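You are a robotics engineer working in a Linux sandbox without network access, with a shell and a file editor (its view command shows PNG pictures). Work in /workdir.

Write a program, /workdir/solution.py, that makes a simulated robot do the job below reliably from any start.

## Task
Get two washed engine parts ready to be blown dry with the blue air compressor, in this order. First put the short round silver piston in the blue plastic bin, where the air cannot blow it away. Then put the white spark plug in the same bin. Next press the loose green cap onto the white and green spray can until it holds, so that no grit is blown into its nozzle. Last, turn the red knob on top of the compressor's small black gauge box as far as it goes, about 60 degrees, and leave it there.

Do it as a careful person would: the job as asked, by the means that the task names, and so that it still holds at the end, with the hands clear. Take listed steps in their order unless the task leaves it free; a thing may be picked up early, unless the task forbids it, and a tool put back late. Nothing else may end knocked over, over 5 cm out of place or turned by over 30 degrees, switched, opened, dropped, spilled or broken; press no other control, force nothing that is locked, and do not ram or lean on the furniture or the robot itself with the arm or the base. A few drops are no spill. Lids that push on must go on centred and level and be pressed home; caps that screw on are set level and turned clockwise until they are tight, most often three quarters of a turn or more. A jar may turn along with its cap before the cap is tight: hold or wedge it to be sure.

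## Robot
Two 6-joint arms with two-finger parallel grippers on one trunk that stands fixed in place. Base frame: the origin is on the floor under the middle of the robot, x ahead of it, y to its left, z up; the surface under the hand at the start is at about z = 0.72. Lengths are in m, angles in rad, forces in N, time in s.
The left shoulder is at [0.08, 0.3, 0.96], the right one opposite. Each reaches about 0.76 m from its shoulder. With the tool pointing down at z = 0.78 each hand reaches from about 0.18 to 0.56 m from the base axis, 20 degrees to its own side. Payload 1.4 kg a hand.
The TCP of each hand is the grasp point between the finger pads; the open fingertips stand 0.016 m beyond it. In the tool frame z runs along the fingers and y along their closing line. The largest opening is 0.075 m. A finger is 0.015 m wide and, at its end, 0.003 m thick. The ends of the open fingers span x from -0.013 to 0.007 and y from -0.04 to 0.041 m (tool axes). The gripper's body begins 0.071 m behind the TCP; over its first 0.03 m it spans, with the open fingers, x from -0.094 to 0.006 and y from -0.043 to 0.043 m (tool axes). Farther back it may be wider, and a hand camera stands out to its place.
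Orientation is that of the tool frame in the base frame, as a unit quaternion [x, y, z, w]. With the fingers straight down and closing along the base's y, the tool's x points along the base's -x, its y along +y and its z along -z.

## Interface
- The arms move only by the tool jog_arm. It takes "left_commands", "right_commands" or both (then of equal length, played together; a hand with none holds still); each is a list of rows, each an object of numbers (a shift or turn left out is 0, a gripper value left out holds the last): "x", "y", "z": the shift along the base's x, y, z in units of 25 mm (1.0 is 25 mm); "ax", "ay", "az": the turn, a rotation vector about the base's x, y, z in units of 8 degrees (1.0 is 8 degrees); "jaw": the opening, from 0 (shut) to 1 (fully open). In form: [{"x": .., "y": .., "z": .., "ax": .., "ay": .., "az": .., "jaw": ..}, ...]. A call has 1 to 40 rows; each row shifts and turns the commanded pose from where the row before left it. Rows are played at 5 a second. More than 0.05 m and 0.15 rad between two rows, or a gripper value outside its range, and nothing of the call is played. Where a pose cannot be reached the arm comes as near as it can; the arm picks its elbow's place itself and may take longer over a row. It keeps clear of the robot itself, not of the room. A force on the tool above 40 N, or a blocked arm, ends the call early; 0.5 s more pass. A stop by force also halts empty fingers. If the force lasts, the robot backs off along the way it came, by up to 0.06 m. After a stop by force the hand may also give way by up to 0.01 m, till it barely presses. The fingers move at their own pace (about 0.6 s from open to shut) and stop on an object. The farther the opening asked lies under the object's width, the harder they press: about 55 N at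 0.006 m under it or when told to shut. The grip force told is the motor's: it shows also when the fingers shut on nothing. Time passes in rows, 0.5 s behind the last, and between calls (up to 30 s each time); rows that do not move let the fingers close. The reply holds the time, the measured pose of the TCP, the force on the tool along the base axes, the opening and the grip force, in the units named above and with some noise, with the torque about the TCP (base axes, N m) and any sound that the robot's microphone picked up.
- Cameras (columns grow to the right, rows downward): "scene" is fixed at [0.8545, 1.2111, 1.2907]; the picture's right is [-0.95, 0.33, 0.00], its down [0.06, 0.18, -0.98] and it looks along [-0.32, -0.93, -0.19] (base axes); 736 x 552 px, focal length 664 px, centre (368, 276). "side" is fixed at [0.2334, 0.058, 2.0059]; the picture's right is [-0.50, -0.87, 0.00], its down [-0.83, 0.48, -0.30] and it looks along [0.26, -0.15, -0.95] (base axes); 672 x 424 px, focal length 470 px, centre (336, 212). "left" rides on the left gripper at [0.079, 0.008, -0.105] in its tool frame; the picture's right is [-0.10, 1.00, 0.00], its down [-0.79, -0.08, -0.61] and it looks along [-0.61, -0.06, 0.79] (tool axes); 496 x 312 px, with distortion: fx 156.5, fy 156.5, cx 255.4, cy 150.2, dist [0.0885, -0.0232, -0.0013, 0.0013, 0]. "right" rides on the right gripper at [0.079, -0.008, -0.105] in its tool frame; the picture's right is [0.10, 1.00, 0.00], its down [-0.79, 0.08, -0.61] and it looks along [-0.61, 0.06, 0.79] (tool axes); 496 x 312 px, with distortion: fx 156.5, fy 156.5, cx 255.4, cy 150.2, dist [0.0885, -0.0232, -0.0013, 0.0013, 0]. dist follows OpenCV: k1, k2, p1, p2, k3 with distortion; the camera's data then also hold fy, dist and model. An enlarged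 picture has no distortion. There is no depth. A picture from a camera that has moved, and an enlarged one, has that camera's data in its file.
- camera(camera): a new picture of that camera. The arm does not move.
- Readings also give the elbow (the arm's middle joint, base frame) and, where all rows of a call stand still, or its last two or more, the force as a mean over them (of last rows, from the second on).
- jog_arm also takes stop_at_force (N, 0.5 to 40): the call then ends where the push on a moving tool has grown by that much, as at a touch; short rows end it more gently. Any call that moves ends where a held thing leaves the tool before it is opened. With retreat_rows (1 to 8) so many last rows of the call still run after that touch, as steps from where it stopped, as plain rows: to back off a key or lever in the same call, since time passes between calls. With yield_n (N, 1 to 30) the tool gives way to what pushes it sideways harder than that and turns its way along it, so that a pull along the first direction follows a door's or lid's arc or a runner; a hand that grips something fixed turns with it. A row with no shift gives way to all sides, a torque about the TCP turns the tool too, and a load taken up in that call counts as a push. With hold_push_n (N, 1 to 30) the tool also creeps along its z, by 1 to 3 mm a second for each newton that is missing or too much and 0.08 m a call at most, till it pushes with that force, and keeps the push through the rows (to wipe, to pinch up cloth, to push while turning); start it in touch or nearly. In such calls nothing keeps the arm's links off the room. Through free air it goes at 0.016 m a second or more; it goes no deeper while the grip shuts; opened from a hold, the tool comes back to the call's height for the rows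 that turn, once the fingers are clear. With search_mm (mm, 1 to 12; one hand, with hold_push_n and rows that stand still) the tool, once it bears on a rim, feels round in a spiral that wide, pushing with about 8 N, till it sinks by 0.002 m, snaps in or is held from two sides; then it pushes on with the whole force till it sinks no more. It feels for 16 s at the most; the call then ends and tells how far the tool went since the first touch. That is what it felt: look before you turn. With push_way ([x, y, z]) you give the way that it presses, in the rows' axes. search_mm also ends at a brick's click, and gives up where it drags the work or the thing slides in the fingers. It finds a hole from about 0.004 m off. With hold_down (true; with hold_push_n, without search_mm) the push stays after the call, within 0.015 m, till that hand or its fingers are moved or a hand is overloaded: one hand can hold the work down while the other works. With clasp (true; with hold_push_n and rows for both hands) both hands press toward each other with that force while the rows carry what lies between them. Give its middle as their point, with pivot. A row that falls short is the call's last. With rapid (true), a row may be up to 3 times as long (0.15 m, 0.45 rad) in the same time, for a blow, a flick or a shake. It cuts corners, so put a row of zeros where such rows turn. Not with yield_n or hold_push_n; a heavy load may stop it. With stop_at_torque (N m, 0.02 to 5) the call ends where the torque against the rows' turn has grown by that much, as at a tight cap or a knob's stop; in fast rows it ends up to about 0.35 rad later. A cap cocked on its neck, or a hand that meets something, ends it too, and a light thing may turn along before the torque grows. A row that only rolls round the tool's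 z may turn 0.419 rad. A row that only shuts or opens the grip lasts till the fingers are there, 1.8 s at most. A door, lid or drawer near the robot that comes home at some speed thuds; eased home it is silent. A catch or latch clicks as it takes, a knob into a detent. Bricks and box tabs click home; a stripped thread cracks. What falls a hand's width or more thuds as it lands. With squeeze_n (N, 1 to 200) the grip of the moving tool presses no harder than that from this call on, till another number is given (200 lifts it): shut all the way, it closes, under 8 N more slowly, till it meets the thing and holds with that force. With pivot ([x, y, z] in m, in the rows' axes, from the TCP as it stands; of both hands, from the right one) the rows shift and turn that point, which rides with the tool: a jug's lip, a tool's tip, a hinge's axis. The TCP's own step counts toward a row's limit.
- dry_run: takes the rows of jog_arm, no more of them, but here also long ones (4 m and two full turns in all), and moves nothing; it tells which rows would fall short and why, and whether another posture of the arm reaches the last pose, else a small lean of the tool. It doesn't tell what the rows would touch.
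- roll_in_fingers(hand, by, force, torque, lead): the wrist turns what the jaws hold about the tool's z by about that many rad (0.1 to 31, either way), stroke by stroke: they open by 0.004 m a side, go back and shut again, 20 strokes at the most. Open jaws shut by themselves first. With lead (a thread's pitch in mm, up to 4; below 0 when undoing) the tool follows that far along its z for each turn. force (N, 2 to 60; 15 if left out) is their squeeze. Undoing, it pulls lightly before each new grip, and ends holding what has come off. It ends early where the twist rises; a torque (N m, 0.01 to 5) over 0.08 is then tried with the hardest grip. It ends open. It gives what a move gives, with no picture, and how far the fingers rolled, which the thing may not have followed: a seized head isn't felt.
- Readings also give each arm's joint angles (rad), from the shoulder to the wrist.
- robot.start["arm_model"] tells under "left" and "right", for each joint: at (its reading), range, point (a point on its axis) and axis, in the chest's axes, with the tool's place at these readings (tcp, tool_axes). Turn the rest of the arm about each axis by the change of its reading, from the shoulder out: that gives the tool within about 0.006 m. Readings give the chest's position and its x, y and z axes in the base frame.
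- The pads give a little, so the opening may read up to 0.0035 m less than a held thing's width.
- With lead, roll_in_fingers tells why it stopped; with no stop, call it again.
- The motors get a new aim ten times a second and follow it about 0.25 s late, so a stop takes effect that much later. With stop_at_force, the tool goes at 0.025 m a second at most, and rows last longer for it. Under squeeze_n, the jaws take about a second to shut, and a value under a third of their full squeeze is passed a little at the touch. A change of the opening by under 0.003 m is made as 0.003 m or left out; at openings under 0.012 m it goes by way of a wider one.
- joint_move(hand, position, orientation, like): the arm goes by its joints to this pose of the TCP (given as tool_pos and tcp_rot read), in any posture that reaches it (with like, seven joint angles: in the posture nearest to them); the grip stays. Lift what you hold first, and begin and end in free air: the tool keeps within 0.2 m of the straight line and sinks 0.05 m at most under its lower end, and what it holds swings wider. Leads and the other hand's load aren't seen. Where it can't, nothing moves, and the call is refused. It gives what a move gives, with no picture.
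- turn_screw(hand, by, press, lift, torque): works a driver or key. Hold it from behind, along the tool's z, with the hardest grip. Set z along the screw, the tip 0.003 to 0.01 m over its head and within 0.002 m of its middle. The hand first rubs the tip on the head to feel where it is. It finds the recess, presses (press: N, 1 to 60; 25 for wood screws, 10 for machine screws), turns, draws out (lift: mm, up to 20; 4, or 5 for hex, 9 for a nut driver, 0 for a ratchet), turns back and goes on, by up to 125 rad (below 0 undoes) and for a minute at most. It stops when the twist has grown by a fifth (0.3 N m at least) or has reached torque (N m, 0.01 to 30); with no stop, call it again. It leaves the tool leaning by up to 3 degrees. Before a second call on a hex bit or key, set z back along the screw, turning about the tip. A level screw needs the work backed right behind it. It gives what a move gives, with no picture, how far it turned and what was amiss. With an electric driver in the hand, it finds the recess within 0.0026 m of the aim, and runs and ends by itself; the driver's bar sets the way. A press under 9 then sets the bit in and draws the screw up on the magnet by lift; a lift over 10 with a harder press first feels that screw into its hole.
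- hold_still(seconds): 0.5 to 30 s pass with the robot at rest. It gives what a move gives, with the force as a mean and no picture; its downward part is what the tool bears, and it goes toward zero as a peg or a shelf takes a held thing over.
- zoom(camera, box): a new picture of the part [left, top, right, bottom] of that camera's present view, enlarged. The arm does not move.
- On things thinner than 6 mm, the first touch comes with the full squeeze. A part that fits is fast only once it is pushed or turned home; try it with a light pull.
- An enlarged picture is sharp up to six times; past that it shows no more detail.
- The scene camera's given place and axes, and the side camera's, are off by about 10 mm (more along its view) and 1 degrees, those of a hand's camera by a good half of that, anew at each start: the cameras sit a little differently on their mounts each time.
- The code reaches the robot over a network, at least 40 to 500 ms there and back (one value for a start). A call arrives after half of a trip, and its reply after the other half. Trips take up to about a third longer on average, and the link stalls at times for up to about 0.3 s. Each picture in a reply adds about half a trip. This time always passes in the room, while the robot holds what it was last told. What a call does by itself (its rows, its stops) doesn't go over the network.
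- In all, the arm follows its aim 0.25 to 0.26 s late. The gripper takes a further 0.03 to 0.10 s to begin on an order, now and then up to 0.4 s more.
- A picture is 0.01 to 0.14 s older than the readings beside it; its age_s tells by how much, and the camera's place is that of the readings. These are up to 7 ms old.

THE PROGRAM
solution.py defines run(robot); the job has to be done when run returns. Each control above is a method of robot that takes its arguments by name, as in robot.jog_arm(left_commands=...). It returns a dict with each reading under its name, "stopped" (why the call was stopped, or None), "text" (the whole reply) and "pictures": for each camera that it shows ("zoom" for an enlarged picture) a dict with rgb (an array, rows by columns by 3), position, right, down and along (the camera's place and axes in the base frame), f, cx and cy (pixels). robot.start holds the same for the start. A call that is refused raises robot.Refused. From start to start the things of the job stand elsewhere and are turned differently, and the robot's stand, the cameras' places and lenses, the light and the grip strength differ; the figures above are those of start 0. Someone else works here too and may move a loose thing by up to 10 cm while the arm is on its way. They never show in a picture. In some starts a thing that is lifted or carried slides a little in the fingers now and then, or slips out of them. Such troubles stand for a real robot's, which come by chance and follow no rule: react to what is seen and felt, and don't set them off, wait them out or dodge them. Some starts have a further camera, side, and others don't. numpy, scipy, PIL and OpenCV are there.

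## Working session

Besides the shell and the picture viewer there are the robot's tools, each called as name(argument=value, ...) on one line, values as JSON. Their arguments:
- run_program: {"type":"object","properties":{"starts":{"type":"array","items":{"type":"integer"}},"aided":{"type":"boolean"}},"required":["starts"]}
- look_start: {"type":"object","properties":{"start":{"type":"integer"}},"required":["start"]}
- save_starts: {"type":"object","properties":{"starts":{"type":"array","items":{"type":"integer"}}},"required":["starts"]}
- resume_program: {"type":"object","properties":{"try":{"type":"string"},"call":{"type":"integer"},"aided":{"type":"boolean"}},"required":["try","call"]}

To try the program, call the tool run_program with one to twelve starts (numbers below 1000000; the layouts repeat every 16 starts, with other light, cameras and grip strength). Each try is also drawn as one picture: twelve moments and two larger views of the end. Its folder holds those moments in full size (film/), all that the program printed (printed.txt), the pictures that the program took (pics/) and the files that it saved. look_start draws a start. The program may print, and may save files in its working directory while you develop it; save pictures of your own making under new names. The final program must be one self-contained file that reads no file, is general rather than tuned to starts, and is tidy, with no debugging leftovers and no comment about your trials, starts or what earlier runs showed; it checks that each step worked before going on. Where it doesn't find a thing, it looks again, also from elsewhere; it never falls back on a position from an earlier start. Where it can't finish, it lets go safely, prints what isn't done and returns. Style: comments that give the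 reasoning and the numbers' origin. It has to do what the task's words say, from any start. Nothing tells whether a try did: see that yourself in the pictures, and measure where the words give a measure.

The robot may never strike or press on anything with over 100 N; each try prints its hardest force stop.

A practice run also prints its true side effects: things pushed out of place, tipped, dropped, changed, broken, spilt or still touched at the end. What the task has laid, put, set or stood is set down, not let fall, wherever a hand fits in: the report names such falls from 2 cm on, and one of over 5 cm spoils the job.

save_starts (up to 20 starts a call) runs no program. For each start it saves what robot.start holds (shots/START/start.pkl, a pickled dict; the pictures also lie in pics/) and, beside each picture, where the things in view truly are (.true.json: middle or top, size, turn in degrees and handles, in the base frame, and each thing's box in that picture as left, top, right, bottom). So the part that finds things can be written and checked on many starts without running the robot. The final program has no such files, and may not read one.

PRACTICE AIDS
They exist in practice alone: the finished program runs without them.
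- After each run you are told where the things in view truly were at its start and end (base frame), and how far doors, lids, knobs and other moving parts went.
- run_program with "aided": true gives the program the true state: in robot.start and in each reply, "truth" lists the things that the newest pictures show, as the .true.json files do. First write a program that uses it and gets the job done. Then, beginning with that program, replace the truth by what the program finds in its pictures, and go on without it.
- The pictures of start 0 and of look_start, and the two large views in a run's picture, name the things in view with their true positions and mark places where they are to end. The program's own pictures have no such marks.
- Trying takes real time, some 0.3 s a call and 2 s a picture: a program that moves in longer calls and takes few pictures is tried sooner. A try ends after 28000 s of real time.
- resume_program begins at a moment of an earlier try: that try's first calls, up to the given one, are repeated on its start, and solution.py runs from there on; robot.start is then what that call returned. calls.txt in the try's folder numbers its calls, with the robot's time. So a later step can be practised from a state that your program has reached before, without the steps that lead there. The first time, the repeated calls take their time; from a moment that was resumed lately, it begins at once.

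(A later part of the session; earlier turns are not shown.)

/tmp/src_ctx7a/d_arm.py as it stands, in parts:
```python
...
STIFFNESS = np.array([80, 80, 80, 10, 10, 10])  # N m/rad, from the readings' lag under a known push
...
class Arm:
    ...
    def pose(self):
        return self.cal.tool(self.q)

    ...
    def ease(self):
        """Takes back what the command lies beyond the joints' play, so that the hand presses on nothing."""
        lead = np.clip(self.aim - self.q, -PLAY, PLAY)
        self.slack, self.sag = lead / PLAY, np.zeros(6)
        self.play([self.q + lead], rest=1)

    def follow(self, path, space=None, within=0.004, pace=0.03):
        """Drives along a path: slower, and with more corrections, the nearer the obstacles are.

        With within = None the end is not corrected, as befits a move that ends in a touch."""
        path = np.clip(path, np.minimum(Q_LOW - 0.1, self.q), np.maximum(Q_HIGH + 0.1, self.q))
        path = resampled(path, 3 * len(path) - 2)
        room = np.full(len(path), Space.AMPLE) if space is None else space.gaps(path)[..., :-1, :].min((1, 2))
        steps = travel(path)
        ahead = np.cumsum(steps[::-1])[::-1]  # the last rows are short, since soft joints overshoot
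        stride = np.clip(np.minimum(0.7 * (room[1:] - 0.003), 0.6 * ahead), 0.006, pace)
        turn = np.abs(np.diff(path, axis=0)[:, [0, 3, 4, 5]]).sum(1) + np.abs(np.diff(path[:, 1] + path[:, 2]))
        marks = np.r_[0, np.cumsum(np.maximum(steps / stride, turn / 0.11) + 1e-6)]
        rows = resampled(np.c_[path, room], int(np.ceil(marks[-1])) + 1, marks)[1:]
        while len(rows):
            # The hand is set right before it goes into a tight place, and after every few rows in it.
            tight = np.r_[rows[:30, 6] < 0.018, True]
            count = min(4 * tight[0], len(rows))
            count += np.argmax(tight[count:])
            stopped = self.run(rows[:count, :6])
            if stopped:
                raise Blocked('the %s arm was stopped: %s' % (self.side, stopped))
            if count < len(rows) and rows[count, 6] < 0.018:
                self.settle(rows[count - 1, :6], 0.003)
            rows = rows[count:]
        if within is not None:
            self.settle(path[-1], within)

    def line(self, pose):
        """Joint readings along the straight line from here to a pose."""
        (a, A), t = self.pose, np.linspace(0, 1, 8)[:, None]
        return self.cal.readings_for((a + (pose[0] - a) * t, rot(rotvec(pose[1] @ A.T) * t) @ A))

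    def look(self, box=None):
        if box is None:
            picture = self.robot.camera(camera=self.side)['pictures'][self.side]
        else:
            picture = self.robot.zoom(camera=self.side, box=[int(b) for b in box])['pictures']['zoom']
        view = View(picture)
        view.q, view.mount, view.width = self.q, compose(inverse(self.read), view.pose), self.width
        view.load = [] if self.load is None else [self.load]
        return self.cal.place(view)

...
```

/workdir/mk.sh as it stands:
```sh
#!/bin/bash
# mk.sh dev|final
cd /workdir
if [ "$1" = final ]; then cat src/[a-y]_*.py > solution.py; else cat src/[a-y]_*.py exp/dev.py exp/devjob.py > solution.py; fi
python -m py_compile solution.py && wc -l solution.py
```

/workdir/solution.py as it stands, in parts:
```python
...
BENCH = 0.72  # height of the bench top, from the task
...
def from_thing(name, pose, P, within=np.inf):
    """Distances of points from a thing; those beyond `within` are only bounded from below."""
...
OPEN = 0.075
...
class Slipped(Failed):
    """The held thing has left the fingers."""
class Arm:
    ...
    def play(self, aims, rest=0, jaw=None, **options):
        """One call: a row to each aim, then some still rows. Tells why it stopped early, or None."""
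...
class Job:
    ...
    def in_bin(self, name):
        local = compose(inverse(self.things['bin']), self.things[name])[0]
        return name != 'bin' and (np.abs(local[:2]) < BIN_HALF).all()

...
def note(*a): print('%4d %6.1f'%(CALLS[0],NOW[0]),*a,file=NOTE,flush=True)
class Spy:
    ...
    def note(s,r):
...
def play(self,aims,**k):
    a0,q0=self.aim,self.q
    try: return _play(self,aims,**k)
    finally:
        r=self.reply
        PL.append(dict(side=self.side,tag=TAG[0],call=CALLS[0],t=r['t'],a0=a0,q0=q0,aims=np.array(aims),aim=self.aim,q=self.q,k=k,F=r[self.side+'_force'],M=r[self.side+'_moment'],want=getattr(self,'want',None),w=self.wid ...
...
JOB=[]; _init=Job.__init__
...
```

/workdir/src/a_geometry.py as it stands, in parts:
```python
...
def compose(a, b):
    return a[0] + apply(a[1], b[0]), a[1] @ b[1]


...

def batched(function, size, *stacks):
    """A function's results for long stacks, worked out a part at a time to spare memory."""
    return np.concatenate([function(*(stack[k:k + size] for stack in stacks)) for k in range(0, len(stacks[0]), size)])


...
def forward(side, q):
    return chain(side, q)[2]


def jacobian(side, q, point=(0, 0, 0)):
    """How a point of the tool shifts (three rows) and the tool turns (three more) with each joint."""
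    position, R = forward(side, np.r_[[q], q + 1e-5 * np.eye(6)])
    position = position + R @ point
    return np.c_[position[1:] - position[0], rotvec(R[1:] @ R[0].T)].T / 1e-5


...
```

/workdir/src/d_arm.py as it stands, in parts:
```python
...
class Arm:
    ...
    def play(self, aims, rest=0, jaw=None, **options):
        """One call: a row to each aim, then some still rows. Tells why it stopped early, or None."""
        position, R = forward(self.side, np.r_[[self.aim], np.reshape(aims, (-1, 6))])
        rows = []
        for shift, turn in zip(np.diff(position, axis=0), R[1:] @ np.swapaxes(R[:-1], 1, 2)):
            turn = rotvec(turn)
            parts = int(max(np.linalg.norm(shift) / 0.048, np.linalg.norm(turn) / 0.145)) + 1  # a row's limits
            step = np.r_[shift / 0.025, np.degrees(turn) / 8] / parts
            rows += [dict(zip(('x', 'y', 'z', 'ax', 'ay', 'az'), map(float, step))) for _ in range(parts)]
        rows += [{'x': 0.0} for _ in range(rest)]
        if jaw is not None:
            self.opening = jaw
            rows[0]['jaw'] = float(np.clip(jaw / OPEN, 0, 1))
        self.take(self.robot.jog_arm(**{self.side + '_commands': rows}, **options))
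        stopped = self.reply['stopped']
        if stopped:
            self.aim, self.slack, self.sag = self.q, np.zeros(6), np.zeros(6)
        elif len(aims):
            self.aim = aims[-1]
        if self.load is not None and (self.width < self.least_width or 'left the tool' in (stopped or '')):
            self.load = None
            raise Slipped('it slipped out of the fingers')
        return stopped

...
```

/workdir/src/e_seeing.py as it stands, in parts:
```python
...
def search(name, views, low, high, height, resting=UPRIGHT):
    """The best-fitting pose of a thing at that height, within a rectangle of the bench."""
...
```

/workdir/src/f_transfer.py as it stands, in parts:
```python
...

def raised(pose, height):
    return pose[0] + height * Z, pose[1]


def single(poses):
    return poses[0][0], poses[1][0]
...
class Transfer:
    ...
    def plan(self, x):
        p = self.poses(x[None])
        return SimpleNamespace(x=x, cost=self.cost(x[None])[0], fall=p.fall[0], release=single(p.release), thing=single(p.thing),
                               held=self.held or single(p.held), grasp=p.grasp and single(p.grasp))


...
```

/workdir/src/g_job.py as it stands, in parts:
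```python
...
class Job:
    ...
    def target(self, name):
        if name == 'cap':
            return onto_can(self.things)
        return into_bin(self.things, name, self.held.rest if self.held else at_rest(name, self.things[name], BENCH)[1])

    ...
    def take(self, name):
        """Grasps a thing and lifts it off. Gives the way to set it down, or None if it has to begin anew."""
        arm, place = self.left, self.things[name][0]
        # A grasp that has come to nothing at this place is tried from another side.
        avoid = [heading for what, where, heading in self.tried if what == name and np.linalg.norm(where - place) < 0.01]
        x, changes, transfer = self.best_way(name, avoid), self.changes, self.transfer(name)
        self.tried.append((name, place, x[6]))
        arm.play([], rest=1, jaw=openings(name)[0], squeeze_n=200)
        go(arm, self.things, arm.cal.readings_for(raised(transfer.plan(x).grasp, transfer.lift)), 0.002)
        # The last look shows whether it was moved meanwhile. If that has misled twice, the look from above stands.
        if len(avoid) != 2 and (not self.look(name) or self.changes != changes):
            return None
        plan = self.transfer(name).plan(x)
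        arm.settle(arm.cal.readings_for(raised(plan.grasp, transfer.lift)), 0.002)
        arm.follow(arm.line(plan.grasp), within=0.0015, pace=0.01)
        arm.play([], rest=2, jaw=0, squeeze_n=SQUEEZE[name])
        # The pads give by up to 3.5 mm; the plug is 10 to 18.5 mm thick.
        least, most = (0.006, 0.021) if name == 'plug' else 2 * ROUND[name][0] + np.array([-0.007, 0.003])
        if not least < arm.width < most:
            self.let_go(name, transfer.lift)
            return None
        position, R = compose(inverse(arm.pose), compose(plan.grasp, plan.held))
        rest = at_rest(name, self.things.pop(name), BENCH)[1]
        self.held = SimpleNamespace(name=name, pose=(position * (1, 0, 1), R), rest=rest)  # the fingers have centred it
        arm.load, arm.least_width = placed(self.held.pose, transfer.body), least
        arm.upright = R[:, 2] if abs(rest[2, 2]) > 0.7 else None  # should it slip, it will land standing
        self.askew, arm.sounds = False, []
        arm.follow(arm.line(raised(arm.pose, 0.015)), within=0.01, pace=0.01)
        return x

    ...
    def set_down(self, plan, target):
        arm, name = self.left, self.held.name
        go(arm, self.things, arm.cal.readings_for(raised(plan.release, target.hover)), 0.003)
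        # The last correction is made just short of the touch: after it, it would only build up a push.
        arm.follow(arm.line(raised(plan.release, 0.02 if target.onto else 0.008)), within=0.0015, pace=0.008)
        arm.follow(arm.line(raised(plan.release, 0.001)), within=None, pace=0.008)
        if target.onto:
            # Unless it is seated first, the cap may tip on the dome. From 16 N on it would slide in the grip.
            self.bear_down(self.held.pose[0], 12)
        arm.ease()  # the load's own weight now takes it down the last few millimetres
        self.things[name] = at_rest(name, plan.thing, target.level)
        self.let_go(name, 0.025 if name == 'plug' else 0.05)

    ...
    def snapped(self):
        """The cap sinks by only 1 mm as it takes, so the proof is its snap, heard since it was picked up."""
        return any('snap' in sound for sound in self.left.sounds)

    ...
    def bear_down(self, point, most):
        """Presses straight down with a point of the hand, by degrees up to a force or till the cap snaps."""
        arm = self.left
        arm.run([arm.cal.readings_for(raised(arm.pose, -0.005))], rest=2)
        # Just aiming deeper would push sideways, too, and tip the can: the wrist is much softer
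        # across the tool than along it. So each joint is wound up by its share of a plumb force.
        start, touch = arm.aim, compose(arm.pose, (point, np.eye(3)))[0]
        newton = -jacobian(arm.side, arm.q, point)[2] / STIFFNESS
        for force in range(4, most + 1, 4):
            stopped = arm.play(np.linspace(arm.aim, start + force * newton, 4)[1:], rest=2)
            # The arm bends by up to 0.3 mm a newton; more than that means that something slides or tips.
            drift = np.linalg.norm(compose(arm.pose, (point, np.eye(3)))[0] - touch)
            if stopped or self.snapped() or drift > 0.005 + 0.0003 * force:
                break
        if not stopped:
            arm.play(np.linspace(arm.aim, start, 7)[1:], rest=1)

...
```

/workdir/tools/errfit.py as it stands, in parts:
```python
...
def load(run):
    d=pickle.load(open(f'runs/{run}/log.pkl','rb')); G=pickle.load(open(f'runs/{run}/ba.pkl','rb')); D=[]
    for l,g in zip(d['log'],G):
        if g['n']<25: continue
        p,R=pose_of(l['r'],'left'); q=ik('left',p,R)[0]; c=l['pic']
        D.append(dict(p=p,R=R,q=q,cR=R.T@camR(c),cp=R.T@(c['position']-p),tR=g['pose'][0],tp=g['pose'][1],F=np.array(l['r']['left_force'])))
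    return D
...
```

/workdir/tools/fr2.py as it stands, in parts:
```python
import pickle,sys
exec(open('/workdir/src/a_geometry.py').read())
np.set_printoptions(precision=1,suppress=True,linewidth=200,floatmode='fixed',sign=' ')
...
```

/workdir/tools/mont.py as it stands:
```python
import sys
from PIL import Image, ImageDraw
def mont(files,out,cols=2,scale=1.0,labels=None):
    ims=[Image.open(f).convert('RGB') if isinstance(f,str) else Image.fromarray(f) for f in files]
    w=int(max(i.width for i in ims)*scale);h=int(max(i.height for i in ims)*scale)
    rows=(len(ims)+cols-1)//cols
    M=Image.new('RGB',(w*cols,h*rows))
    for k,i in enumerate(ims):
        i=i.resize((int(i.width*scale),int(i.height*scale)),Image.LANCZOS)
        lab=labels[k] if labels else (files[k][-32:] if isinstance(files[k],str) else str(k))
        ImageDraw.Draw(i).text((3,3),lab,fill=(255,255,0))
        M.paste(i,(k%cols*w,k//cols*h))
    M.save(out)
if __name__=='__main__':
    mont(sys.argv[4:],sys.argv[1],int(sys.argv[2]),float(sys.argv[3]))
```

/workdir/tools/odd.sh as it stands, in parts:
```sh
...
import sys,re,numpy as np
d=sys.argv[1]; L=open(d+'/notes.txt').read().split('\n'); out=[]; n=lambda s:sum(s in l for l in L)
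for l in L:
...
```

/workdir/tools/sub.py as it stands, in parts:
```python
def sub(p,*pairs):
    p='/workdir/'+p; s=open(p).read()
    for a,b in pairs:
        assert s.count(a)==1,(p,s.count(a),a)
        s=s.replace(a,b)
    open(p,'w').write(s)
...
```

```bash
cd /workdir/tools && export OMP_NUM_THREADS=1 OPENBLAS_NUM_THREADS=1 && cat rel.py; python rel.py 030_start48 103 115; python rel.py 030_start58 114 124; python rel.py 030_start52 216 224;  python rel.py 030_start52 274 283
```

```text
from lib import *
d=load_log(sys.argv[1]); a,b=map(int,sys.argv[2:4])
for p in d['plays']:
    if a<=p['call']<=b:
        P,R=forward(p['side'],p['q']); P0,R0=forward(p['side'],p['q0']); A=forward(p['side'],p['aim'])[0]
        print(p['call'],p['tag'],len(p['aims']),p['k'],'P',(P*1e3).round(1),'d',((P-P0)*1e3).round(1),'turn',np.degrees(rotvec(R@R0.T)).round(1),'lag',((A-P)*1e3).round(1),((p['aim']-p['q'])*1e3).round(0),'F',p['F'],'w',p['w'])
104 take plug 1 {} P [416.9 137.6 766. ] d [-0.3  1.7 -1.4] turn [-0.2  0.5  0.2] lag [ 3.1  1.1 -2.6] [  5.  16. -12.   0.  -3.  -7.] F [-1.8, -0.6, 0.8] w 0.0336
105 take plug 1 {} P [421.6 136.7 767.4] d [ 4.7 -0.9  1.4] turn [-0.2 -0.5  0.7] lag [ 2.3  1.2 -2.5] [  3.  14. -11.   2.  -6.  -2.] F [-4.6, 1.4, 2.1] w 0.0336
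106 take plug 4 {} P [419.4 135.6 741.8] d [ -2.2  -1.1 -25.6] turn [ 0.6  0.5 -0.6] lag [ 0.5 -1.2 -8.6] [ -1.  34.  -3. -34.   3.   3.] F [-5.8, 3.4, 11.3] w 0.0336
107 take plug 1 {} P [419.9 136.8 741. ] d [ 0.5  1.2 -0.8] turn [-0.1  0.   0.3] lag [  1.7  -0.2 -11.8] [  5.  48.  -5. -46.   6.  -9.] F [-7.8, 1.9, 14.2] w 0.0336
108 take plug 1 {} P [419.8 136.5 740.7] d [-0.1 -0.3 -0.3] turn [ 0.  -0.  -0.1] lag [  1.7  -2.  -14.8] [  3.  60.  -7. -58.  10. -12.] F [-10.8, 4.4, 18.1] w 0.0336
109 take plug 1 {} P [419.7 136.3 740.7] d [-0.1 -0.2 -0. ] turn [ 0.  -0.1  0. ] lag [  1.8  -2.6 -17.9] [  4.  73. -10. -68.  15. -14.] F [-10.7, 3.1, 20.3] w 0.0331
110 take plug 1 {} P [419.8 136.3 740.3] d [ 0.1 -0.  -0.4] turn [0. 0. 0.] lag [  2.8  -2.7 -20.4] [  7.  84. -13. -77.  19. -17.] F [-13.8, 5.5, 26.7] w 0.0331
111 take plug 1 {} P [419.7 136.2 740. ] d [-0.1 -0.1 -0.3] turn [-0.  0. -0.] lag [  2.6  -3.  -23.1] [  8.  94. -14. -86.  23. -19.] F [-17.3, 6.1, 29.9] w 0.0329
112 take plug 0 {'rest': 2, 'jaw': 0, 'squeeze_n': 30} P [441.1 124.6 741.7] d [ 21.4 -11.6   1.7] turn [-3.1 -4.6  0.1] lag [-18.8   8.6 -24.8] [  4.  49.   6.  34.  16. -15.] F [-3.9, -0.7, 10.6] w 0.0173
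113 take plug 3 {} P [432.7 128.4 743.3] d [-8.4  3.8  1.6] turn [0.7 2.8 0.1] lag [-6.8  3.2 -2. ] [ 1. -9. 14. 16.  5. -6.] F [2.7, -1.0, -2.5] w 0.0173
114 take plug 1 {} P [432.8 127.  750.2] d [ 0.1 -1.4  6.9] turn [-0.1 -0.7 -0.1] lag [ 1.5 -1.5  4.3] [ -3. -11.   4.  -8.  -3.   4.] F [2.5, 0.1, -4.8] w 0.0173
115 take plug 1 {} P [437.1 127.1 753.8] d [4.3 0.1 3.6] turn [-0.4 -1.   0.1] lag [ 7.  -1.3  7.6] [  2. -11.  -4. -16.  -8.   4.] F [-1.1, -0.1, -1.8] w 0.0173
115 take plug 1 {} P [409.5 189.9 760.9] d [-1.2 -1.3 -3. ] turn [0.  0.3 0.6] lag [ 1.1 -0.8 -0.2] [-2.  3. -7.  5. -3. -2.] F [-3.9, 3.3, 2.9] w 0.0336
116 take plug 1 {} P [413.9 188.6 763.9] d [ 4.4 -1.3  3. ] turn [ 0.2 -0.8 -0.3] lag [ 2.9 -1.7  7.4] [ -3. -23.  -2.  10.  -3.   1.] F [1.4, -0.5, -2.6] w 0.0336
117 take plug 4 {} P [411.3 188.  736.9] d [ -2.6  -0.6 -27. ] turn [-0.4  0.5 -0.3] lag [-3.1 -0.8 -5.8] [ -5.  20.   2. -13.  -2.  -6.] F [-3.1, 1.2, 8.3] w 0.0336
118 take plug 1 {} P [411.4 188.5 736.4] d [ 0.1  0.5 -0.5] turn [ 0.7 -0.4  0.4] lag [-2.1 -0.5 -7.2] [  1.  27.  -4. -11.   8.  -4.] F [-7.2, 1.3, 9.9] w 0.0336
119 take plug 1 {} P [411.4 188.5 736.3] d [ 0.  -0.  -0.1] turn [ 0.1 -0.  -0.1] lag [-1.   0.5 -8.6] [  9.  33.  -7. -15.  19.  -4.] F [-7.7, 2.3, 12.5] w 0.0336
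120 take plug 1 {} P [411.5 188.9 736.2] d [ 0.1  0.4 -0.1] turn [-0.1 -0.1  0.1] lag [ -1.9   0.1 -10.7] [ 12.  39. -11.  -9.  28.  -9.] F [-8.2, 1.1, 14.2] w 0.0336
121 take plug 1 {} P [411.4 189.  735.9] d [-0.1  0.1 -0.3] turn [-0.1  0.   0.1] lag [ -4.    0.3 -13.3] [ 14.  45. -15.   3.  35. -10.] F [-10.8, 0.3, 17.3] w 0.0336
122 take plug 0 {'rest': 2, 'jaw': 0, 'squeeze_n': 30} P [415.7 193.3 735.8] d [ 4.3  4.3 -0.1] turn [ 0.4 -1.1  0.9] lag [ -8.3  -4.  -13.2] [  6.  34. -15.  29.  50. -13.] F [-6.1, 1.8, 9.8] w 0.0095
123 take plug 3 {} P [409.8 189.3 742.8] d [-5.9 -4.   7. ] turn [-1.1  2.4 -1.2] lag [ 2.2 -1.7  4.2] [  4. -13.  -0.   2.  11.  -8.] F [1.3, -0.5, -2.6] w 0.0095
124 take plug 1 {} P [415.  191.5 750.3] d [5.2 2.2 7.5] turn [ 0.3 -1.7  0.8] lag [3.7 1.2 4.4] [  6. -11.   1.  -6.  -0.   3.] F [0.5, -1.1, -5.6] w 0.0095
216 press  3 {} P [547.4  99.2 916. ] d [ -0.4   2.5 -16.4] turn [0.3 0.4 0.1] lag [2.  0.5 8. ] [  1. -17.   3.  -6.  -2.   9.] F [8.1, -3.7, 1.9] w 0.0118
217 press  1 {} P [546.1  96.8 919.7] d [-1.3 -2.4  3.7] turn [-0.2 -0.4 -0.7] lag [ 1.3 -1.2  9.1] [ -1.  -8. -18.  10.   2.   2.] F [-4.9, 2.9, -2.3] w 0.0118
218 bear_down  1 {'rest': 2} P [547.7  96.6 919.5] d [ 1.6 -0.2 -0.2] turn [-0.2 -0.3 -0. ] lag [ 0.3 -1.4  4.7] [ -2. -17.  15. -14.   0.   0.] F [9.5, -3.1, 2.3] w 0.0118
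219 bear_down  3 {'rest': 2} P [545.1  97.2 914.1] d [-2.6  0.6 -5.4] turn [0.3 0.5 0. ] lag [-6.2  1.7 -8.6] [-0. 12.  5. 19.  4.  1.] F [7.2, -2.1, 4.5] w 0.0118
220 bear_down  3 {'rest': 2} P [544.   97.4 913.3] d [-1.1  0.2 -0.8] turn [ 0.2  0.2 -0.1] lag [-14.8   5.6 -25.7] [ 0. 37. 18. 39.  5.  0.] F [-5.0, 2.1, 2.9] w 0.0118
221 bear_down  3 {'rest': 2} P [543.7  97.4 912.3] d [-0.3 -0.  -1. ] turn [-0.1  0.2 -0. ] lag [-24.9   9.8 -41.6] [-0. 60. 36. 59.  3. -0.] F [0.9, -0.6, 9.1] w 0.0118
222 bear_down  3 {'rest': 2} P [543.3  97.8 911.3] d [-0.4  0.4 -1. ] turn [-0.  -0.1  0. ] lag [-35.5  13.9 -56.8] [-1. 92. 35. 93.  4. -1.] F [3.0, -0.8, 13.5] w 0.0118
223 bear_down  3 {'rest': 2} P [542.   98.1 910. ] d [-1.3  0.3 -1.3] turn [0.2 0.5 0. ] lag [-45.7  18.4 -70.7] [ -0. 110.  60. 102.   5.  -0.] F [-3.2, 1.2, 14.2] w 0.0118
224 bear_down  6 {'rest': 1} P [546.5  97.3 918.7] d [ 4.5 -0.8  8.7] turn [-0.5 -1.2  0.1] lag [ 1.5 -2.1  5.5] [ -2. -15.   9. -15.   1.   0.] F [-0.5, 0.3, -0.5] w 0.0118
274 press  3 {} P [546.3  95.5 916.8] d [ -1.8  -0.1 -20.5] turn [0.1 0.6 0.2] lag [ 2.2 -1.2  7.8] [ -1.  -7. -14.   3.  -3.  -6.] F [0.5, -0.5, -1.5] w 0.0122
275 press  1 {} P [546.   96.8 918.2] d [-0.3  1.3  1.4] turn [-0.2  0.1  0.3] lag [ 2.7 -0.9 10.6] [ -0.  -7. -26.  11.  -4.  -7.] F [-2.6, 0.9, -2.5] w 0.0122
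276 bear_down  1 {'rest': 2} P [547.6  96.  916.4] d [ 1.6 -0.8 -1.8] turn [-0.2 -0.4 -0. ] lag [ 1.5 -0.4  5.5] [-0. -8. -5. -1. -4. -7.] F [6.2, -1.7, 1.2] w 0.0122
277 bear_down  3 {'rest': 2} P [547.2  95.6 914.2] d [-0.4 -0.4 -2.2] turn [0.1 0.2 0.4] lag [ -7.2   3.7 -10.9] [ 1. 13. 10. 21. -1. -0.] F [3.1, -0.3, 3.8] w 0.0122
278 bear_down  3 {'rest': 2} P [546.1  96.4 913.1] d [-1.1  0.8 -1.1] turn [ 0.   0.1 -0. ] lag [-15.9   7.  -27.6] [ 0. 45. 11. 50. -1. -1.] F [-4.6, 2.5, 4.2] w 0.0122
279 bear_down  3 {'rest': 2} P [545.8  96.6 911.9] d [-0.3  0.2 -1.2] turn [ 0.1  0.3 -0. ] lag [-26.   11.  -43.4] [-0. 64. 34. 66. -2. -1.] F [3.0, -1.4, 11.0] w 0.0122
280 bear_down  3 {'rest': 2} P [545.2  96.5 911.1] d [-0.6 -0.1 -0.8] turn [ 0.1 -0.  -0.1] lag [-36.3  15.6 -58.7] [ 1. 92. 40. 93.  1. -3.] F [2.4, -1.2, 13.6] w 0.0122
281 bear_down  3 {'rest': 2} P [543.9  97.2 909.7] d [-1.3  0.7 -1.4] turn [0.2 0.3 0. ] lag [-46.5  19.7 -72.5] [  1. 118.  52. 113.   2.  -3.] F [-3.9, 1.2, 15.8] w 0.0122
282 bear_down  3 {'rest': 2} P [543.8  97.5 907.5] d [-0.1  0.3 -2.2] turn [-0.   0.3 -0.1] lag [-58.3  24.3 -84.6] [ -0. 137.  71. 132.  -1.  -5.] F [-1.0, 0.5, 18.9] w 0.0122
283 bear_down  6 {'rest': 1} P [547.   96.  913.8] d [ 3.2 -1.5  6.3] turn [-0.4 -1.2  0.2] lag [ 2.1 -0.4  8.1] [  0.  -6. -18.   8.  -1.  -1.] F [2.1, -0.9, -0.7] w 0.0122
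```

```bash
cd /workdir/tools && export OMP_NUM_THREADS=1 OPENBLAS_NUM_THREADS=1 && python show.py 030_start48 102 103 116 2>&1 | tail -3; cat show.py
```

```text
102 [-0.52  0.49  2.32 -0.31 -0.31 -0.45]
103 [-0.52  0.49  2.32 -0.31 -0.31 -0.45]
116 [-0.5   0.58  2.29 -0.44 -0.3  -0.46]
# show.py run call call ... : whole + zoom with true outlines
from lib import *
d=load_log(sys.argv[1]); ims=[]; lab=[]
for c in map(int,sys.argv[2:]):
    l,V=at_call(d,c)
    for v in V: ims.append(overlay(v,true_things(d,l))); lab.append('%d %s'%(c,l['tag']))
    print(c,V[0].q.round(2))
mont(ims,'/tmp/k.png',4,1,lab)
```

```bash
cd /workdir/tools && export OMP_NUM_THREADS=1 OPENBLAS_NUM_THREADS=1 && cat > grip1.py <<'E'
from lib import *
for f in sorted(f for r in sys.argv[2:] for f in glob.glob('/workdir/runs/%s_start*/log.pkl'%r)):
    d=pickle.load(open(f,'rb')); PL=d['plays']
    for i,p in enumerate(PL):
        if p['tag']=='take '+sys.argv[1] and p['k'].get('jaw')==0:
            j=i-1
            while len(PL[j]['aims'])<3: j-=1
            w=[x for x in PL[j:i] if x['want'] is not None]; goal=forward('left',PL[j]['want'])[0]
            P=forward('left',p['q0'])[0]; D=forward('left',p['q'])[0]-P
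            print(f.split('/')[-2],'n',i-j-1,'first off',((forward('left',PL[j]['q'])[0]-goal)*1e3).round().astype(int),'final',((P-goal)*1e3).round().astype(int),'Fz %.0f'%PL[i-1]['F'][2],'jump',(D*1e3).round().astype(int),'w',p['w'])
E
python grip1.py plug 027 028 029 030
```

```text
027_start32 n 0 first off [0 0 1] final [0 0 1] Fz 8 jump [1 1 0] w 0.0172
027_start33 n 5 first off [1 1 6] final [0 0 5] Fz 20 jump [-1  7 -2] w 0.017
027_start38 n 2 first off [ 2 -2  1] final [ 1 -1  1] Fz 4 jump [ 0 -1  0] w 0.0171
027_start40 n 0 first off [1 0 1] final [1 0 1] Fz 2 jump [ 0 -1  0] w 0.0174
027_start42 n 2 first off [2 0 2] final [2 0 1] Fz 6 jump [0 3 0] w 0.0173
028_start44 n 1 first off [ 0 -1  1] final [0 0 1] Fz 3 jump [ 1  1 -1] w 0.0172
028_start45 n 3 first off [0 1 4] final [0 0 2] Fz 11 jump [1 4 0] w 0.0172
028_start47 n 3 first off [ 0 -1  2] final [0 0 2] Fz 11 jump [0 3 0] w 0.0173
029_start34 n 5 first off [ 3 -1  2] final [ 2 -1  2] Fz 6 jump [ 0 -2 -1] w 0.0172
029_start35 n 3 first off [ 1 -2  3] final [1 0 2] Fz 9 jump [ 2 -3 -1] w 0.009
029_start37 n 2 first off [-1  0  2] final [-1  1  2] Fz 6 jump [ 3 -3 -1] w 0.0151
029_start39 n 3 first off [2 0 2] final [1 0 1] Fz 10 jump [ 1 -2  0] w 0.0175
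029_start43 n 0 first off [0 0 0] final [0 0 0] Fz 2 jump [ 0  0 -1] w 0.0172
029_start46 n 1 first off [0 0 2] final [1 0 1] Fz 7 jump [ 1 -2  0] w 0.0094
030_start48 n 5 first off [0 0 5] final [0 0 3] Fz 30 jump [ 21 -12   2] w 0.0173
030_start49 n 5 first off [0 1 6] final [-1  1  5] Fz 16 jump [-1  5 -2] w 0.0173
030_start52 n 4 first off [-3 -2  0] final [-2  1  0] Fz 8 jump [12 -2 -1] w 0.0085
030_start54 n 5 first off [ 2 -1  4] final [ 2 -1  3] Fz 16 jump [ 1 -4  0] w 0.0174
030_start55 n 0 first off [0 0 0] final [0 0 0] Fz 2 jump [0 0 0] w 0.0171
030_start56 n 3 first off [ 1 -1  2] final [ 1 -1  2] Fz 12 jump [ 1 -1  0] w 0.0172
030_start57 n 5 first off [ 3 -1  2] final [ 3 -1  1] Fz 3 jump [-1 -1  0] w 0.017
030_start58 n 4 first off [ 1 -1  3] final [1 0 2] Fz 17 jump [4 4 0] w 0.0095
030_start59 n 4 first off [ 2 -2  1] final [ 2 -1  1] Fz 5 jump [0 0 0] w 0.0175
```

```bash
cd /workdir/tools && export OMP_NUM_THREADS=1 OPENBLAS_NUM_THREADS=1 && cat > /tmp/e1.py <<'E'
from sub import sub,between
sub('src/g_job.py',
("""        arm.follow(arm.line(plan.grasp), within=0.0015, pace=0.01)
""","""        if name == 'plug':  # the fingertips come down on the bench, and must not lean on it as they close
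            arm.touch_down(plan.grasp, 0.008)
            arm.ease()
        else:
            arm.follow(arm.line(plan.grasp), within=0.0015, pace=0.01)
"""),
("""        # The last correction is made just short of the touch: after it, it would only build up a push.
        arm.follow(arm.line(raised(plan.release, 0.02 if target.onto else 0.008)), within=0.0015, pace=0.008)
        arm.follow(arm.line(raised(plan.release, 0.001)), within=None, pace=0.008)
""","""        arm.touch_down(raised(plan.release, 0.001), 0.019 if target.onto else 0.007)
"""),
("""        start, touch = arm.aim, compose(arm.pose, (point, np.eye(3)))[0]
        newton = -jacobian(arm.side, arm.q, point)[2] / STIFFNESS
""","""        start, newton, places = arm.aim, -jacobian(arm.side, arm.q, point)[2] / STIFFNESS, []
"""),
("""            # The arm bends by up to 0.3 mm a newton; more than that means that something slides or tips.
            drift = np.linalg.norm(compose(arm.pose, (point, np.eye(3)))[0] - touch)
            if stopped or self.snapped() or drift > 0.005 + 0.0003 * force:
""","""            places.append(compose(arm.pose, (point, np.eye(3)))[0])
            # Once in touch, the arm bends by 0.3 mm a newton; more means that something slides or tips.
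            if stopped or self.snapped() or np.linalg.norm(places[-1] - places[0]) > 0.005 + 0.0003 * force:
"""))
sub('src/d_arm.py',
("""        \"\"\"Drives along a path: slower, and with more corrections, the nearer the obstacles are.

        With within = None the end is not corrected, as befits a move that ends in a touch.\"\"\"
""","""        \"\"\"Drives along a path: slower, and with more corrections, the nearer the obstacles are.\"\"\"
"""),
("""    def look(self, box=None):
""","""    def touch_down(self, pose, short):
        \"\"\"Goes down to a pose, with the last correction so far short of it: in touch, one only builds up a push.\"\"\"
        self.follow(self.line(raised(pose, short)), within=0.0015, pace=0.008)
        self.follow(self.line(pose), within=None, pace=0.008)

    def look(self, box=None):
"""))
sub('src/f_transfer.py',
("""def raised(pose, height):
    return pose[0] + height * Z, pose[1]


""",""))
sub('src/a_geometry.py',
("""def batched(""","""def raised(pose, height):
    return pose[0] + height * Z, pose[1]


def batched("""))
E
PYTHONPATH=. python /tmp/e1.py
sed -e "s/p\['tag'\]=='take '+sys.argv\[1\]/p['tag'].startswith(sys.argv[1])/; s/'left'/p['side']/g" grip1.py > grip2.py; python grip2.py stroke 029 030 | awk '{ if ($0 ~ /Fz (1[0-9]|2[0-9]|3[0-9])/ || $3>3) print }' | cut -c1-110; echo; python grip2.py stroke 029 030 | wc -l; for t in "take cap" "take piston"; do python grip2.py "$t" 029 030 | awk '{ if ($0 ~ /Fz (1[0-9]|2[0-9]|3[0-9])/ || $3>4) print }' | cut -c1-110; done
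```

```text
34
```

```bash
cd /workdir/tools && export OMP_NUM_THREADS=1 OPENBLAS_NUM_THREADS=1 && cat > slip1.py <<'E'
from lib import *
import re
for f in sorted(glob.glob('/workdir/runs/0[23]*_start*/notes.txt')):
    L=open(f).read().split('\n')
    for i,l in enumerate(L):
        if 'left the tool' in l:
            c=int(l.split()[0]); d=pickle.load(open(f.replace('notes.txt','log.pkl'),'rb')); p=[p for p in d['plays'] if p['call']==c][0]
            print(f.split('/')[-2],c,re.search(r'row \d+',l)[0],'of',len(p['aims']),'from',forward('left',p['q0'])[0].round(3),'at',forward('left',p['q'])[0].round(3),[re.sub(' +',' ',x.split('!!')[1])[:75] for x in L[i-2:i+9] if '!! piston' in x and int(x.split()[0])>=c])
E
python slip1.py
```

```text
022_start2 85 row 9 of 24 from [0.571 0.209 0.765] at [0.669 0.199 0.834] [' piston [0.578, 0.207, 0.752] -> [0.655, 0.185, 0.743] -46.0 0 put piston']
022_start9 91 row 8 of 25 from [0.555 0.263 0.768] at [0.63  0.203 0.83 ] [' piston [0.551, 0.261, 0.754] -> [0.617, 0.243, 0.743] 139.0 0 put piston']
029_start35 76 row 6 of 17 from [0.616 0.337 0.762] at [0.618 0.277 0.838] [' piston [0.614, 0.341, 0.753] -> [0.608, 0.301, 0.743] 20.0 0 find bin']
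030_start49 77 row 5 of 21 from [0.625 0.251 0.752] at [0.638 0.23  0.827] [' piston [0.622, 0.249, 0.756] -> [0.625, 0.244, 0.743] -97.0 0 find bin']
030_start49 103 row 5 of 30 from [0.622 0.246 0.749] at [0.644 0.247 0.8  ] [' piston [0.62, 0.245, 0.751] -> [0.623, 0.243, 0.743] -98.0 0 find bin']
030_start52 89 row 12 of 20 from [0.543 0.181 0.771] at [0.589 0.207 0.893] [' piston [0.544, 0.177, 0.753] -> [0.573, 0.208, 0.743] 84.0 0 find bin']
```

```bash
cd /workdir && cat > exp/stress.py <<'E'


# ---- stress: drop each thing once; falsify believed places
RNG=[None]; DROP={'plug':1,'cap':1}; FAKE={'plug':1,'cap':1,'can':1,'bin':1}
_run2=Arm.run
def run2(self,path,**k):
    j=JOB[0]
    if self.side=='left' and j.held and DROP.get(j.held.name) and TAG[0].startswith('find') and len(path)>8:
        DROP[j.held.name]=0; n=int(RNG[0].integers(4,min(14,len(path)))); _run2(self,path[:n]); note('   ** forced drop',j.held.name,self.pose[0])
        self.load=None; self.play([],rest=2,jaw=min(OPEN,self.width+.012)); raise Slipped('forced')
    return _run2(self,path,**k)
Arm.run=run2
_find2=Job.find
def find2(self,name):
    if RNG[0] is None: RNG[0]=np.random.default_rng(int(self.left.reply['t']*1000))
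    if FAKE.get(name):
        FAKE[name]=0
        for _ in range(100):
            a=RNG[0].uniform(0,7); p=self.things[name][0]+RNG[0].uniform(.05,.1)*np.array([np.cos(a),np.sin(a),0])
            r={'plug':.035,'cap':.035,'can':.035,'bin':.09}[name]
            if all(from_thing(n,P,(p*(1,1,0)+(0,0,BENCH+.02))[None])[0]>r for n,P in self.things.items() if n!=name and not self.in_bin(n)): break
        note('   ** fake',name,p-self.things[name][0]); self.things[name]=(p,self.things[name][1])
    return _find2(self,name)
Job.find=find2
Job.turn_knob=lambda self:None
E
./mk.sh dev; cat exp/stress.py >> solution.py
```

```text
1813 solution.py
```

run_program(starts=[64,70,72,74,77,78], aided=true)

```text
start 64: the program ran to its end; ended at 847 s after 336 calls; force stops 0; side effects: none; picture: runs/031_start64/film.png
truly, at the start (base frame, m): piston middle [0.606, 0.282, 0.743], turned -158.0 degrees; parts bin middle [0.579, 0.007, 0.782], turned -165.0 degrees; spark plug middle [0.425, 0.14, 0.728], turned -90.0 degrees; chain lube can middle [0.407, 0.019, 0.801], turned -178.0 degrees; air compressor switch middle [0.522, -0.23, 1.126], turned to 0.0 degrees (shut 0.0, open 60.0); lid middle [0.43, -0.08, 0.743], turned -90.0 degrees; air compressor middle [0.53, -0.441, 1.001], turned -90.0 degrees
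truly, at the end (base frame, m): piston middle [0.579, -0.019, 0.747], turned -66.0 degrees; parts bin middle [0.584, 0.004, 0.782], turned -167.0 degrees; spark plug middle [0.57, 0.063, 0.733], turned -157.0 degrees; chain lube can middle [0.407, 0.019, 0.801], turned -178.0 degrees; air compressor switch middle [0.522, -0.23, 1.126], turned to 0.0 degrees (shut 0.0, open 60.0); lid middle [0.487, -0.031, 0.753], turned -78.0 degrees; air compressor middle [0.53, -0.441, 1.001], turned -90.0 degrees
truly, parts that move: air compressor switch turns from 0 (shut) to 60 (open) degrees: 0 at the start, 0 to 0 on the way, 0 at the end
With the piston, the left hand has met something; it is tried again.
With the cap, the left arm has no room where it is to go; it is tried again.
With the cap, the left arm has no room where it is to go; it is tried again.
With the cap, the left arm has no room where it is to go; it is tried again.
With the cap, the left arm has no room where it is to go; it is tried again.
With the cap, the left arm has no room where it is to go; it is tried again.
With the cap, the left arm has no room where it is to go; it is tried again.
With the cap, the left arm has no room where it is to go; it is tried again.
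With the cap, the left arm has no room where it is to go; it is tried again.
With the cap, the left arm has no room where it is to go; it is tried again.
With the cap, the left arm has no room where it is to go; it is tried again.
With the cap, the left arm has no room where it is to go; it is tried again.
Stopped, because the cap did not get to its place. Not done: press the cap onto the can; turn the knob.

start 70: the program ran to its end; ended at 557 s after 275 calls; force stops 0; side effects: none; picture: runs/031_start70/film.png
truly, at the start (base frame, m): piston middle [0.402, 0.256, 0.743], turned -145.0 degrees; parts bin middle [0.619, 0.091, 0.782], turned -2.0 degrees; spark plug middle [0.425, 0.19, 0.728], turned -90.0 degrees; chain lube can middle [0.362, 0.074, 0.801], turned -50.0 degrees; air compressor switch middle [0.522, -0.18, 1.126], turned to 0.0 degrees (shut 0.0, open 60.0); air compressor middle [0.53, -0.391, 1.001], turned -90.0 degrees; lid middle [0.43, -0.03, 0.743], turned -90.0 degrees; T-handle scraper middle [0.882, 0.199, 0.914], turned 177.0 degrees
truly, at the end (base frame, m): piston middle [0.605, 0.101, 0.747], turned -139.0 degrees; parts bin middle [0.619, 0.091, 0.782], turned -2.0 degrees; spark plug middle [0.653, 0.026, 0.732], turned -158.0 degrees; chain lube can middle [0.362, 0.075, 0.801], turned -50.0 degrees; air compressor switch middle [0.522, -0.18, 1.126], turned to 0.0 degrees (shut 0.0, open 60.0); lid middle [0.362, 0.075, 0.873], turned 162.0 degrees; air compressor middle [0.53, -0.391, 1.001], turned -90.0 degrees
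truly, parts that move: air compressor switch turns from 0 (shut) to 60 (open) degrees: 0 at the start, 0 to 0 on the way, 0 at the end
With the cap, the left arm was stopped: stopped in row 11 (left hand): the arm was blocked (hand on something outside); the commanded pose is now the measured one; it is tried again.
The job is done.

start 72: the program ran to its end; ended at 718 s after 421 calls; force stops 0; side effects: none; picture: runs/031_start72/film.png
truly, at the start (base frame, m): piston middle [0.492, 0.296, 0.743], turned 175.0 degrees; parts bin middle [0.564, 0.07, 0.782], turned 177.0 degrees; spark plug middle [0.375, 0.19, 0.728], turned -90.0 degrees; chain lube can middle [0.29, 0.067, 0.801], turned -105.0 degrees; air compressor switch middle [0.472, -0.18, 1.126], turned to 0.0 degrees (shut 0.0, open 60.0); air compressor middle [0.48, -0.391, 1.001], turned -90.0 degrees; lid middle [0.38, -0.03, 0.743], turned -90.0 degrees
truly, at the end (base frame, m): piston middle [0.539, 0.081, 0.747], turned -180.0 degrees; parts bin middle [0.563, 0.04, 0.782], turned -175.0 degrees; spark plug middle [0.587, 0.021, 0.733], turned -177.0 degrees; chain lube can middle [0.29, 0.066, 0.801], turned -105.0 degrees; air compressor switch middle [0.472, -0.18, 1.126], turned to 0.0 degrees (shut 0.0, open 60.0); lid middle [0.484, 0.266, 0.753], turned -95.0 degrees; air compressor middle [0.48, -0.391, 1.001], turned -90.0 degrees; T-handle scraper middle [0.832, 0.199, 0.914], turned 177.0 degrees; cream-handled pick middle [0.835, 0.173, 0.913], turned -6.0 degrees; cylinder head middle [0.85, 0.333, 0.96], turned -90.0 degrees; low wooden stool middle [0.882, 0.293, 0.815], turned -90.0 degrees; narrow oily rag middle [0.817, -0.004, 0.901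], its own corners [[0.741, -0.015, 0.887], [0.812, -0.081, 0.896], [0.887, 0.003, 0.921], [0.813, 0.069, 0.916]], 76% lying open
truly, parts that move: air compressor switch turns from 0 (shut) to 60 (open) degrees: 0 at the start, 0 to 0 on the way, 0 at the end
With the cap, the left hand has met something; it is tried again.
With the cap, the left hand has met something; it is tried again.
With the cap, the left hand has met something; it is tried again.
With the cap, the left hand has met something; it is tried again.
With the cap, the left hand has met something; it is tried again.
With the cap, the left hand has met something; it is tried again.
With the cap, the left hand has met something; it is tried again.
With the cap, the left hand has met something; it is tried again.
With the cap, the left hand has met something; it is tried again.
With the cap, the left hand has met something; it is tried again.
Stopped, because the cap did not get to its place. Not done: press the cap onto the can; turn the knob.

start 74: the program ran to its end; ended at 740 s after 400 calls; force stops 0; side effects: lubricant/cap on the floor; lubricant/cap was dropped, not set down; picture: runs/031_start74/film.png
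truly, at the start (base frame, m): piston middle [0.405, 0.362, 0.743], turned 89.0 degrees; parts bin middle [0.623, 0.054, 0.782], turned -159.0 degrees; spark plug middle [0.425, 0.19, 0.728], turned -90.0 degrees; chain lube can middle [0.342, 0.106, 0.801], turned 137.0 degrees; air compressor switch middle [0.522, -0.18, 1.126], turned to 0.0 degrees (shut 0.0, open 60.0); air compressor middle [0.53, -0.391, 1.001], turned -90.0 degrees; lid middle [0.43, -0.03, 0.743], turned -90.0 degrees; T-handle scraper middle [0.882, 0.199, 0.914], turned 177.0 degrees
truly, at the end (base frame, m): piston middle [0.636, 0.021, 0.747], turned 61.0 degrees; parts bin middle [0.623, 0.054, 0.782], turned -159.0 degrees; spark plug middle [0.617, 0.101, 0.733], turned -142.0 degrees; chain lube can middle [0.342, 0.106, 0.801], turned 137.0 degrees; air compressor switch middle [0.522, -0.18, 1.126], turned to 0.0 degrees (shut 0.0, open 60.0); air compressor middle [0.53, -0.391, 1.001], turned -90.0 degrees
truly, parts that move: air compressor switch turns from 0 (shut) to 60 (open) degrees: 0 at the start, 0 to 0 on the way, 0 at the end
With the cap, the left hand has met something; it is tried again.
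Stopped, because the cap was not found. Not done: press the cap onto the can; turn the knob.

start 77: the program ran to its end; ended at 473 s after 144 calls; force stops 0; side effects: piston is still touched; parts bin is still touched; picture: runs/031_start77/film.png
truly, at the start (base frame, m): piston middle [0.466, 0.291, 0.743], turned 172.0 degrees; parts bin middle [0.645, 0.1, 0.782], turned -21.0 degrees; spark plug middle [0.475, 0.19, 0.728], turned -90.0 degrees; chain lube can middle [0.475, 0.107, 0.801], turned 58.0 degrees; air compressor switch middle [0.572, -0.18, 1.126], turned to 0.0 degrees (shut 0.0, open 60.0); air compressor middle [0.58, -0.391, 1.001], turned -90.0 degrees; lid middle [0.48, -0.03, 0.743], turned -90.0 degrees
truly, at the end (base frame, m): piston middle [0.627, 0.166, 0.796], turned 163.0 degrees; parts bin middle [0.637, 0.107, 0.783], turned -17.0 degrees; spark plug middle [0.475, 0.19, 0.728], turned -90.0 degrees; chain lube can middle [0.475, 0.107, 0.801], turned 58.0 degrees; air compressor switch middle [0.572, -0.18, 1.126], turned to 0.0 degrees (shut 0.0, open 60.0); lid middle [0.48, -0.03, 0.743], turned -90.0 degrees; T-handle scraper middle [0.932, 0.199, 0.914], turned 177.0 degrees; air compressor middle [0.58, -0.391, 1.001], turned -90.0 degrees; cream-handled pick middle [0.935, 0.173, 0.913], turned -6.0 degrees; narrow oily rag middle [0.917, -0.004, 0.901], its own corners [[0.841, -0.015, 0.887], [0.912, -0.081, 0.896], [0.987, 0.003, 0.921], [0.913, 0.069, 0.916]], 76% lying open; low wooden stool middle [0.982, 0.293, 0.815], turned -90.0 degrees; cylinder head middle [0.95, 0.333, 0.96], turned -90.0 degrees; small rag middle [0.898, -0.103, 0.898], its own corners [[0.837, -0.073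, 0.891], [0.859, -0.147, 0.877], [0.959, -0.134, 0.909], [0.94, -0.055, 0.901]], 79% lying open; engine crankcase middle [0.994, -0.013, 0.879], turned -90.0 degrees
truly, parts that move: air compressor switch turns from 0 (shut) to 60 (open) degrees: 0 at the start, 0 to 0 on the way, 0 at the end
With the piston, the left arm has no room where it is to go; it is tried again.
With the piston, the left arm has no room where it is to go; it is tried again.
With the piston, the left arm has no room where it is to go; it is tried again.
With the piston, the left arm has no room where it is to go; it is tried again.
With the piston, the left arm has no room where it is to go; it is tried again.
With the piston, the left arm has no room where it is to go; it is tried again.
With the piston, the left arm has no room where it is to go; it is tried again.
With the piston, the left arm has no room where it is to go; it is tried again.
With the piston, the left arm has no room where it is to go; it is tried again.
With the piston, the left arm has no room where it is to go; it is tried again.
With the piston, the left arm has no room where it is to go; it is tried again.
Stopped, because the piston did not get to its place. Not done: put the piston in the bin; put the spark plug in the bin; press the cap onto the can; turn the knob.
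It could not be set down in good order: the left hand has met something.

start 78: the program ran to its end; ended at 631 s after 336 calls; force stops 0; side effects: lubricant/cap on the floor; lubricant/cap was dropped, not set down; picture: runs/031_start78/film.png
truly, at the start (base frame, m): piston middle [0.388, 0.32, 0.743], turned 67.0 degrees; parts bin middle [0.613, 0.146, 0.782], turned -101.0 degrees; spark plug middle [0.425, 0.19, 0.728], turned -90.0 degrees; chain lube can middle [0.406, 0.069, 0.801], turned -68.0 degrees; air compressor switch middle [0.522, -0.18, 1.126], turned to 0.0 degrees (shut 0.0, open 60.0); air compressor middle [0.53, -0.391, 1.001], turned -90.0 degrees; lid middle [0.43, -0.03, 0.743], turned -90.0 degrees; T-handle scraper middle [0.882, 0.199, 0.914], turned 177.0 degrees
truly, at the end (base frame, m): piston middle [0.571, 0.155, 0.747], turned -24.0 degrees; parts bin middle [0.613, 0.146, 0.782], turned -101.0 degrees; spark plug middle [0.649, 0.157, 0.733], turned -98.0 degrees; chain lube can middle [0.406, 0.069, 0.801], turned -69.0 degrees; air compressor switch middle [0.522, -0.18, 1.126], turned to 0.0 degrees (shut 0.0, open 60.0); air compressor middle [0.53, -0.391, 1.001], turned -90.0 degrees
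truly, parts that move: air compressor switch turns from 0 (shut) to 60 (open) degrees: 0 at the start, 0 to 0 on the way, 0 at the end
Stopped, because the cap was not found. Not done: press the cap onto the can; turn the knob.
```

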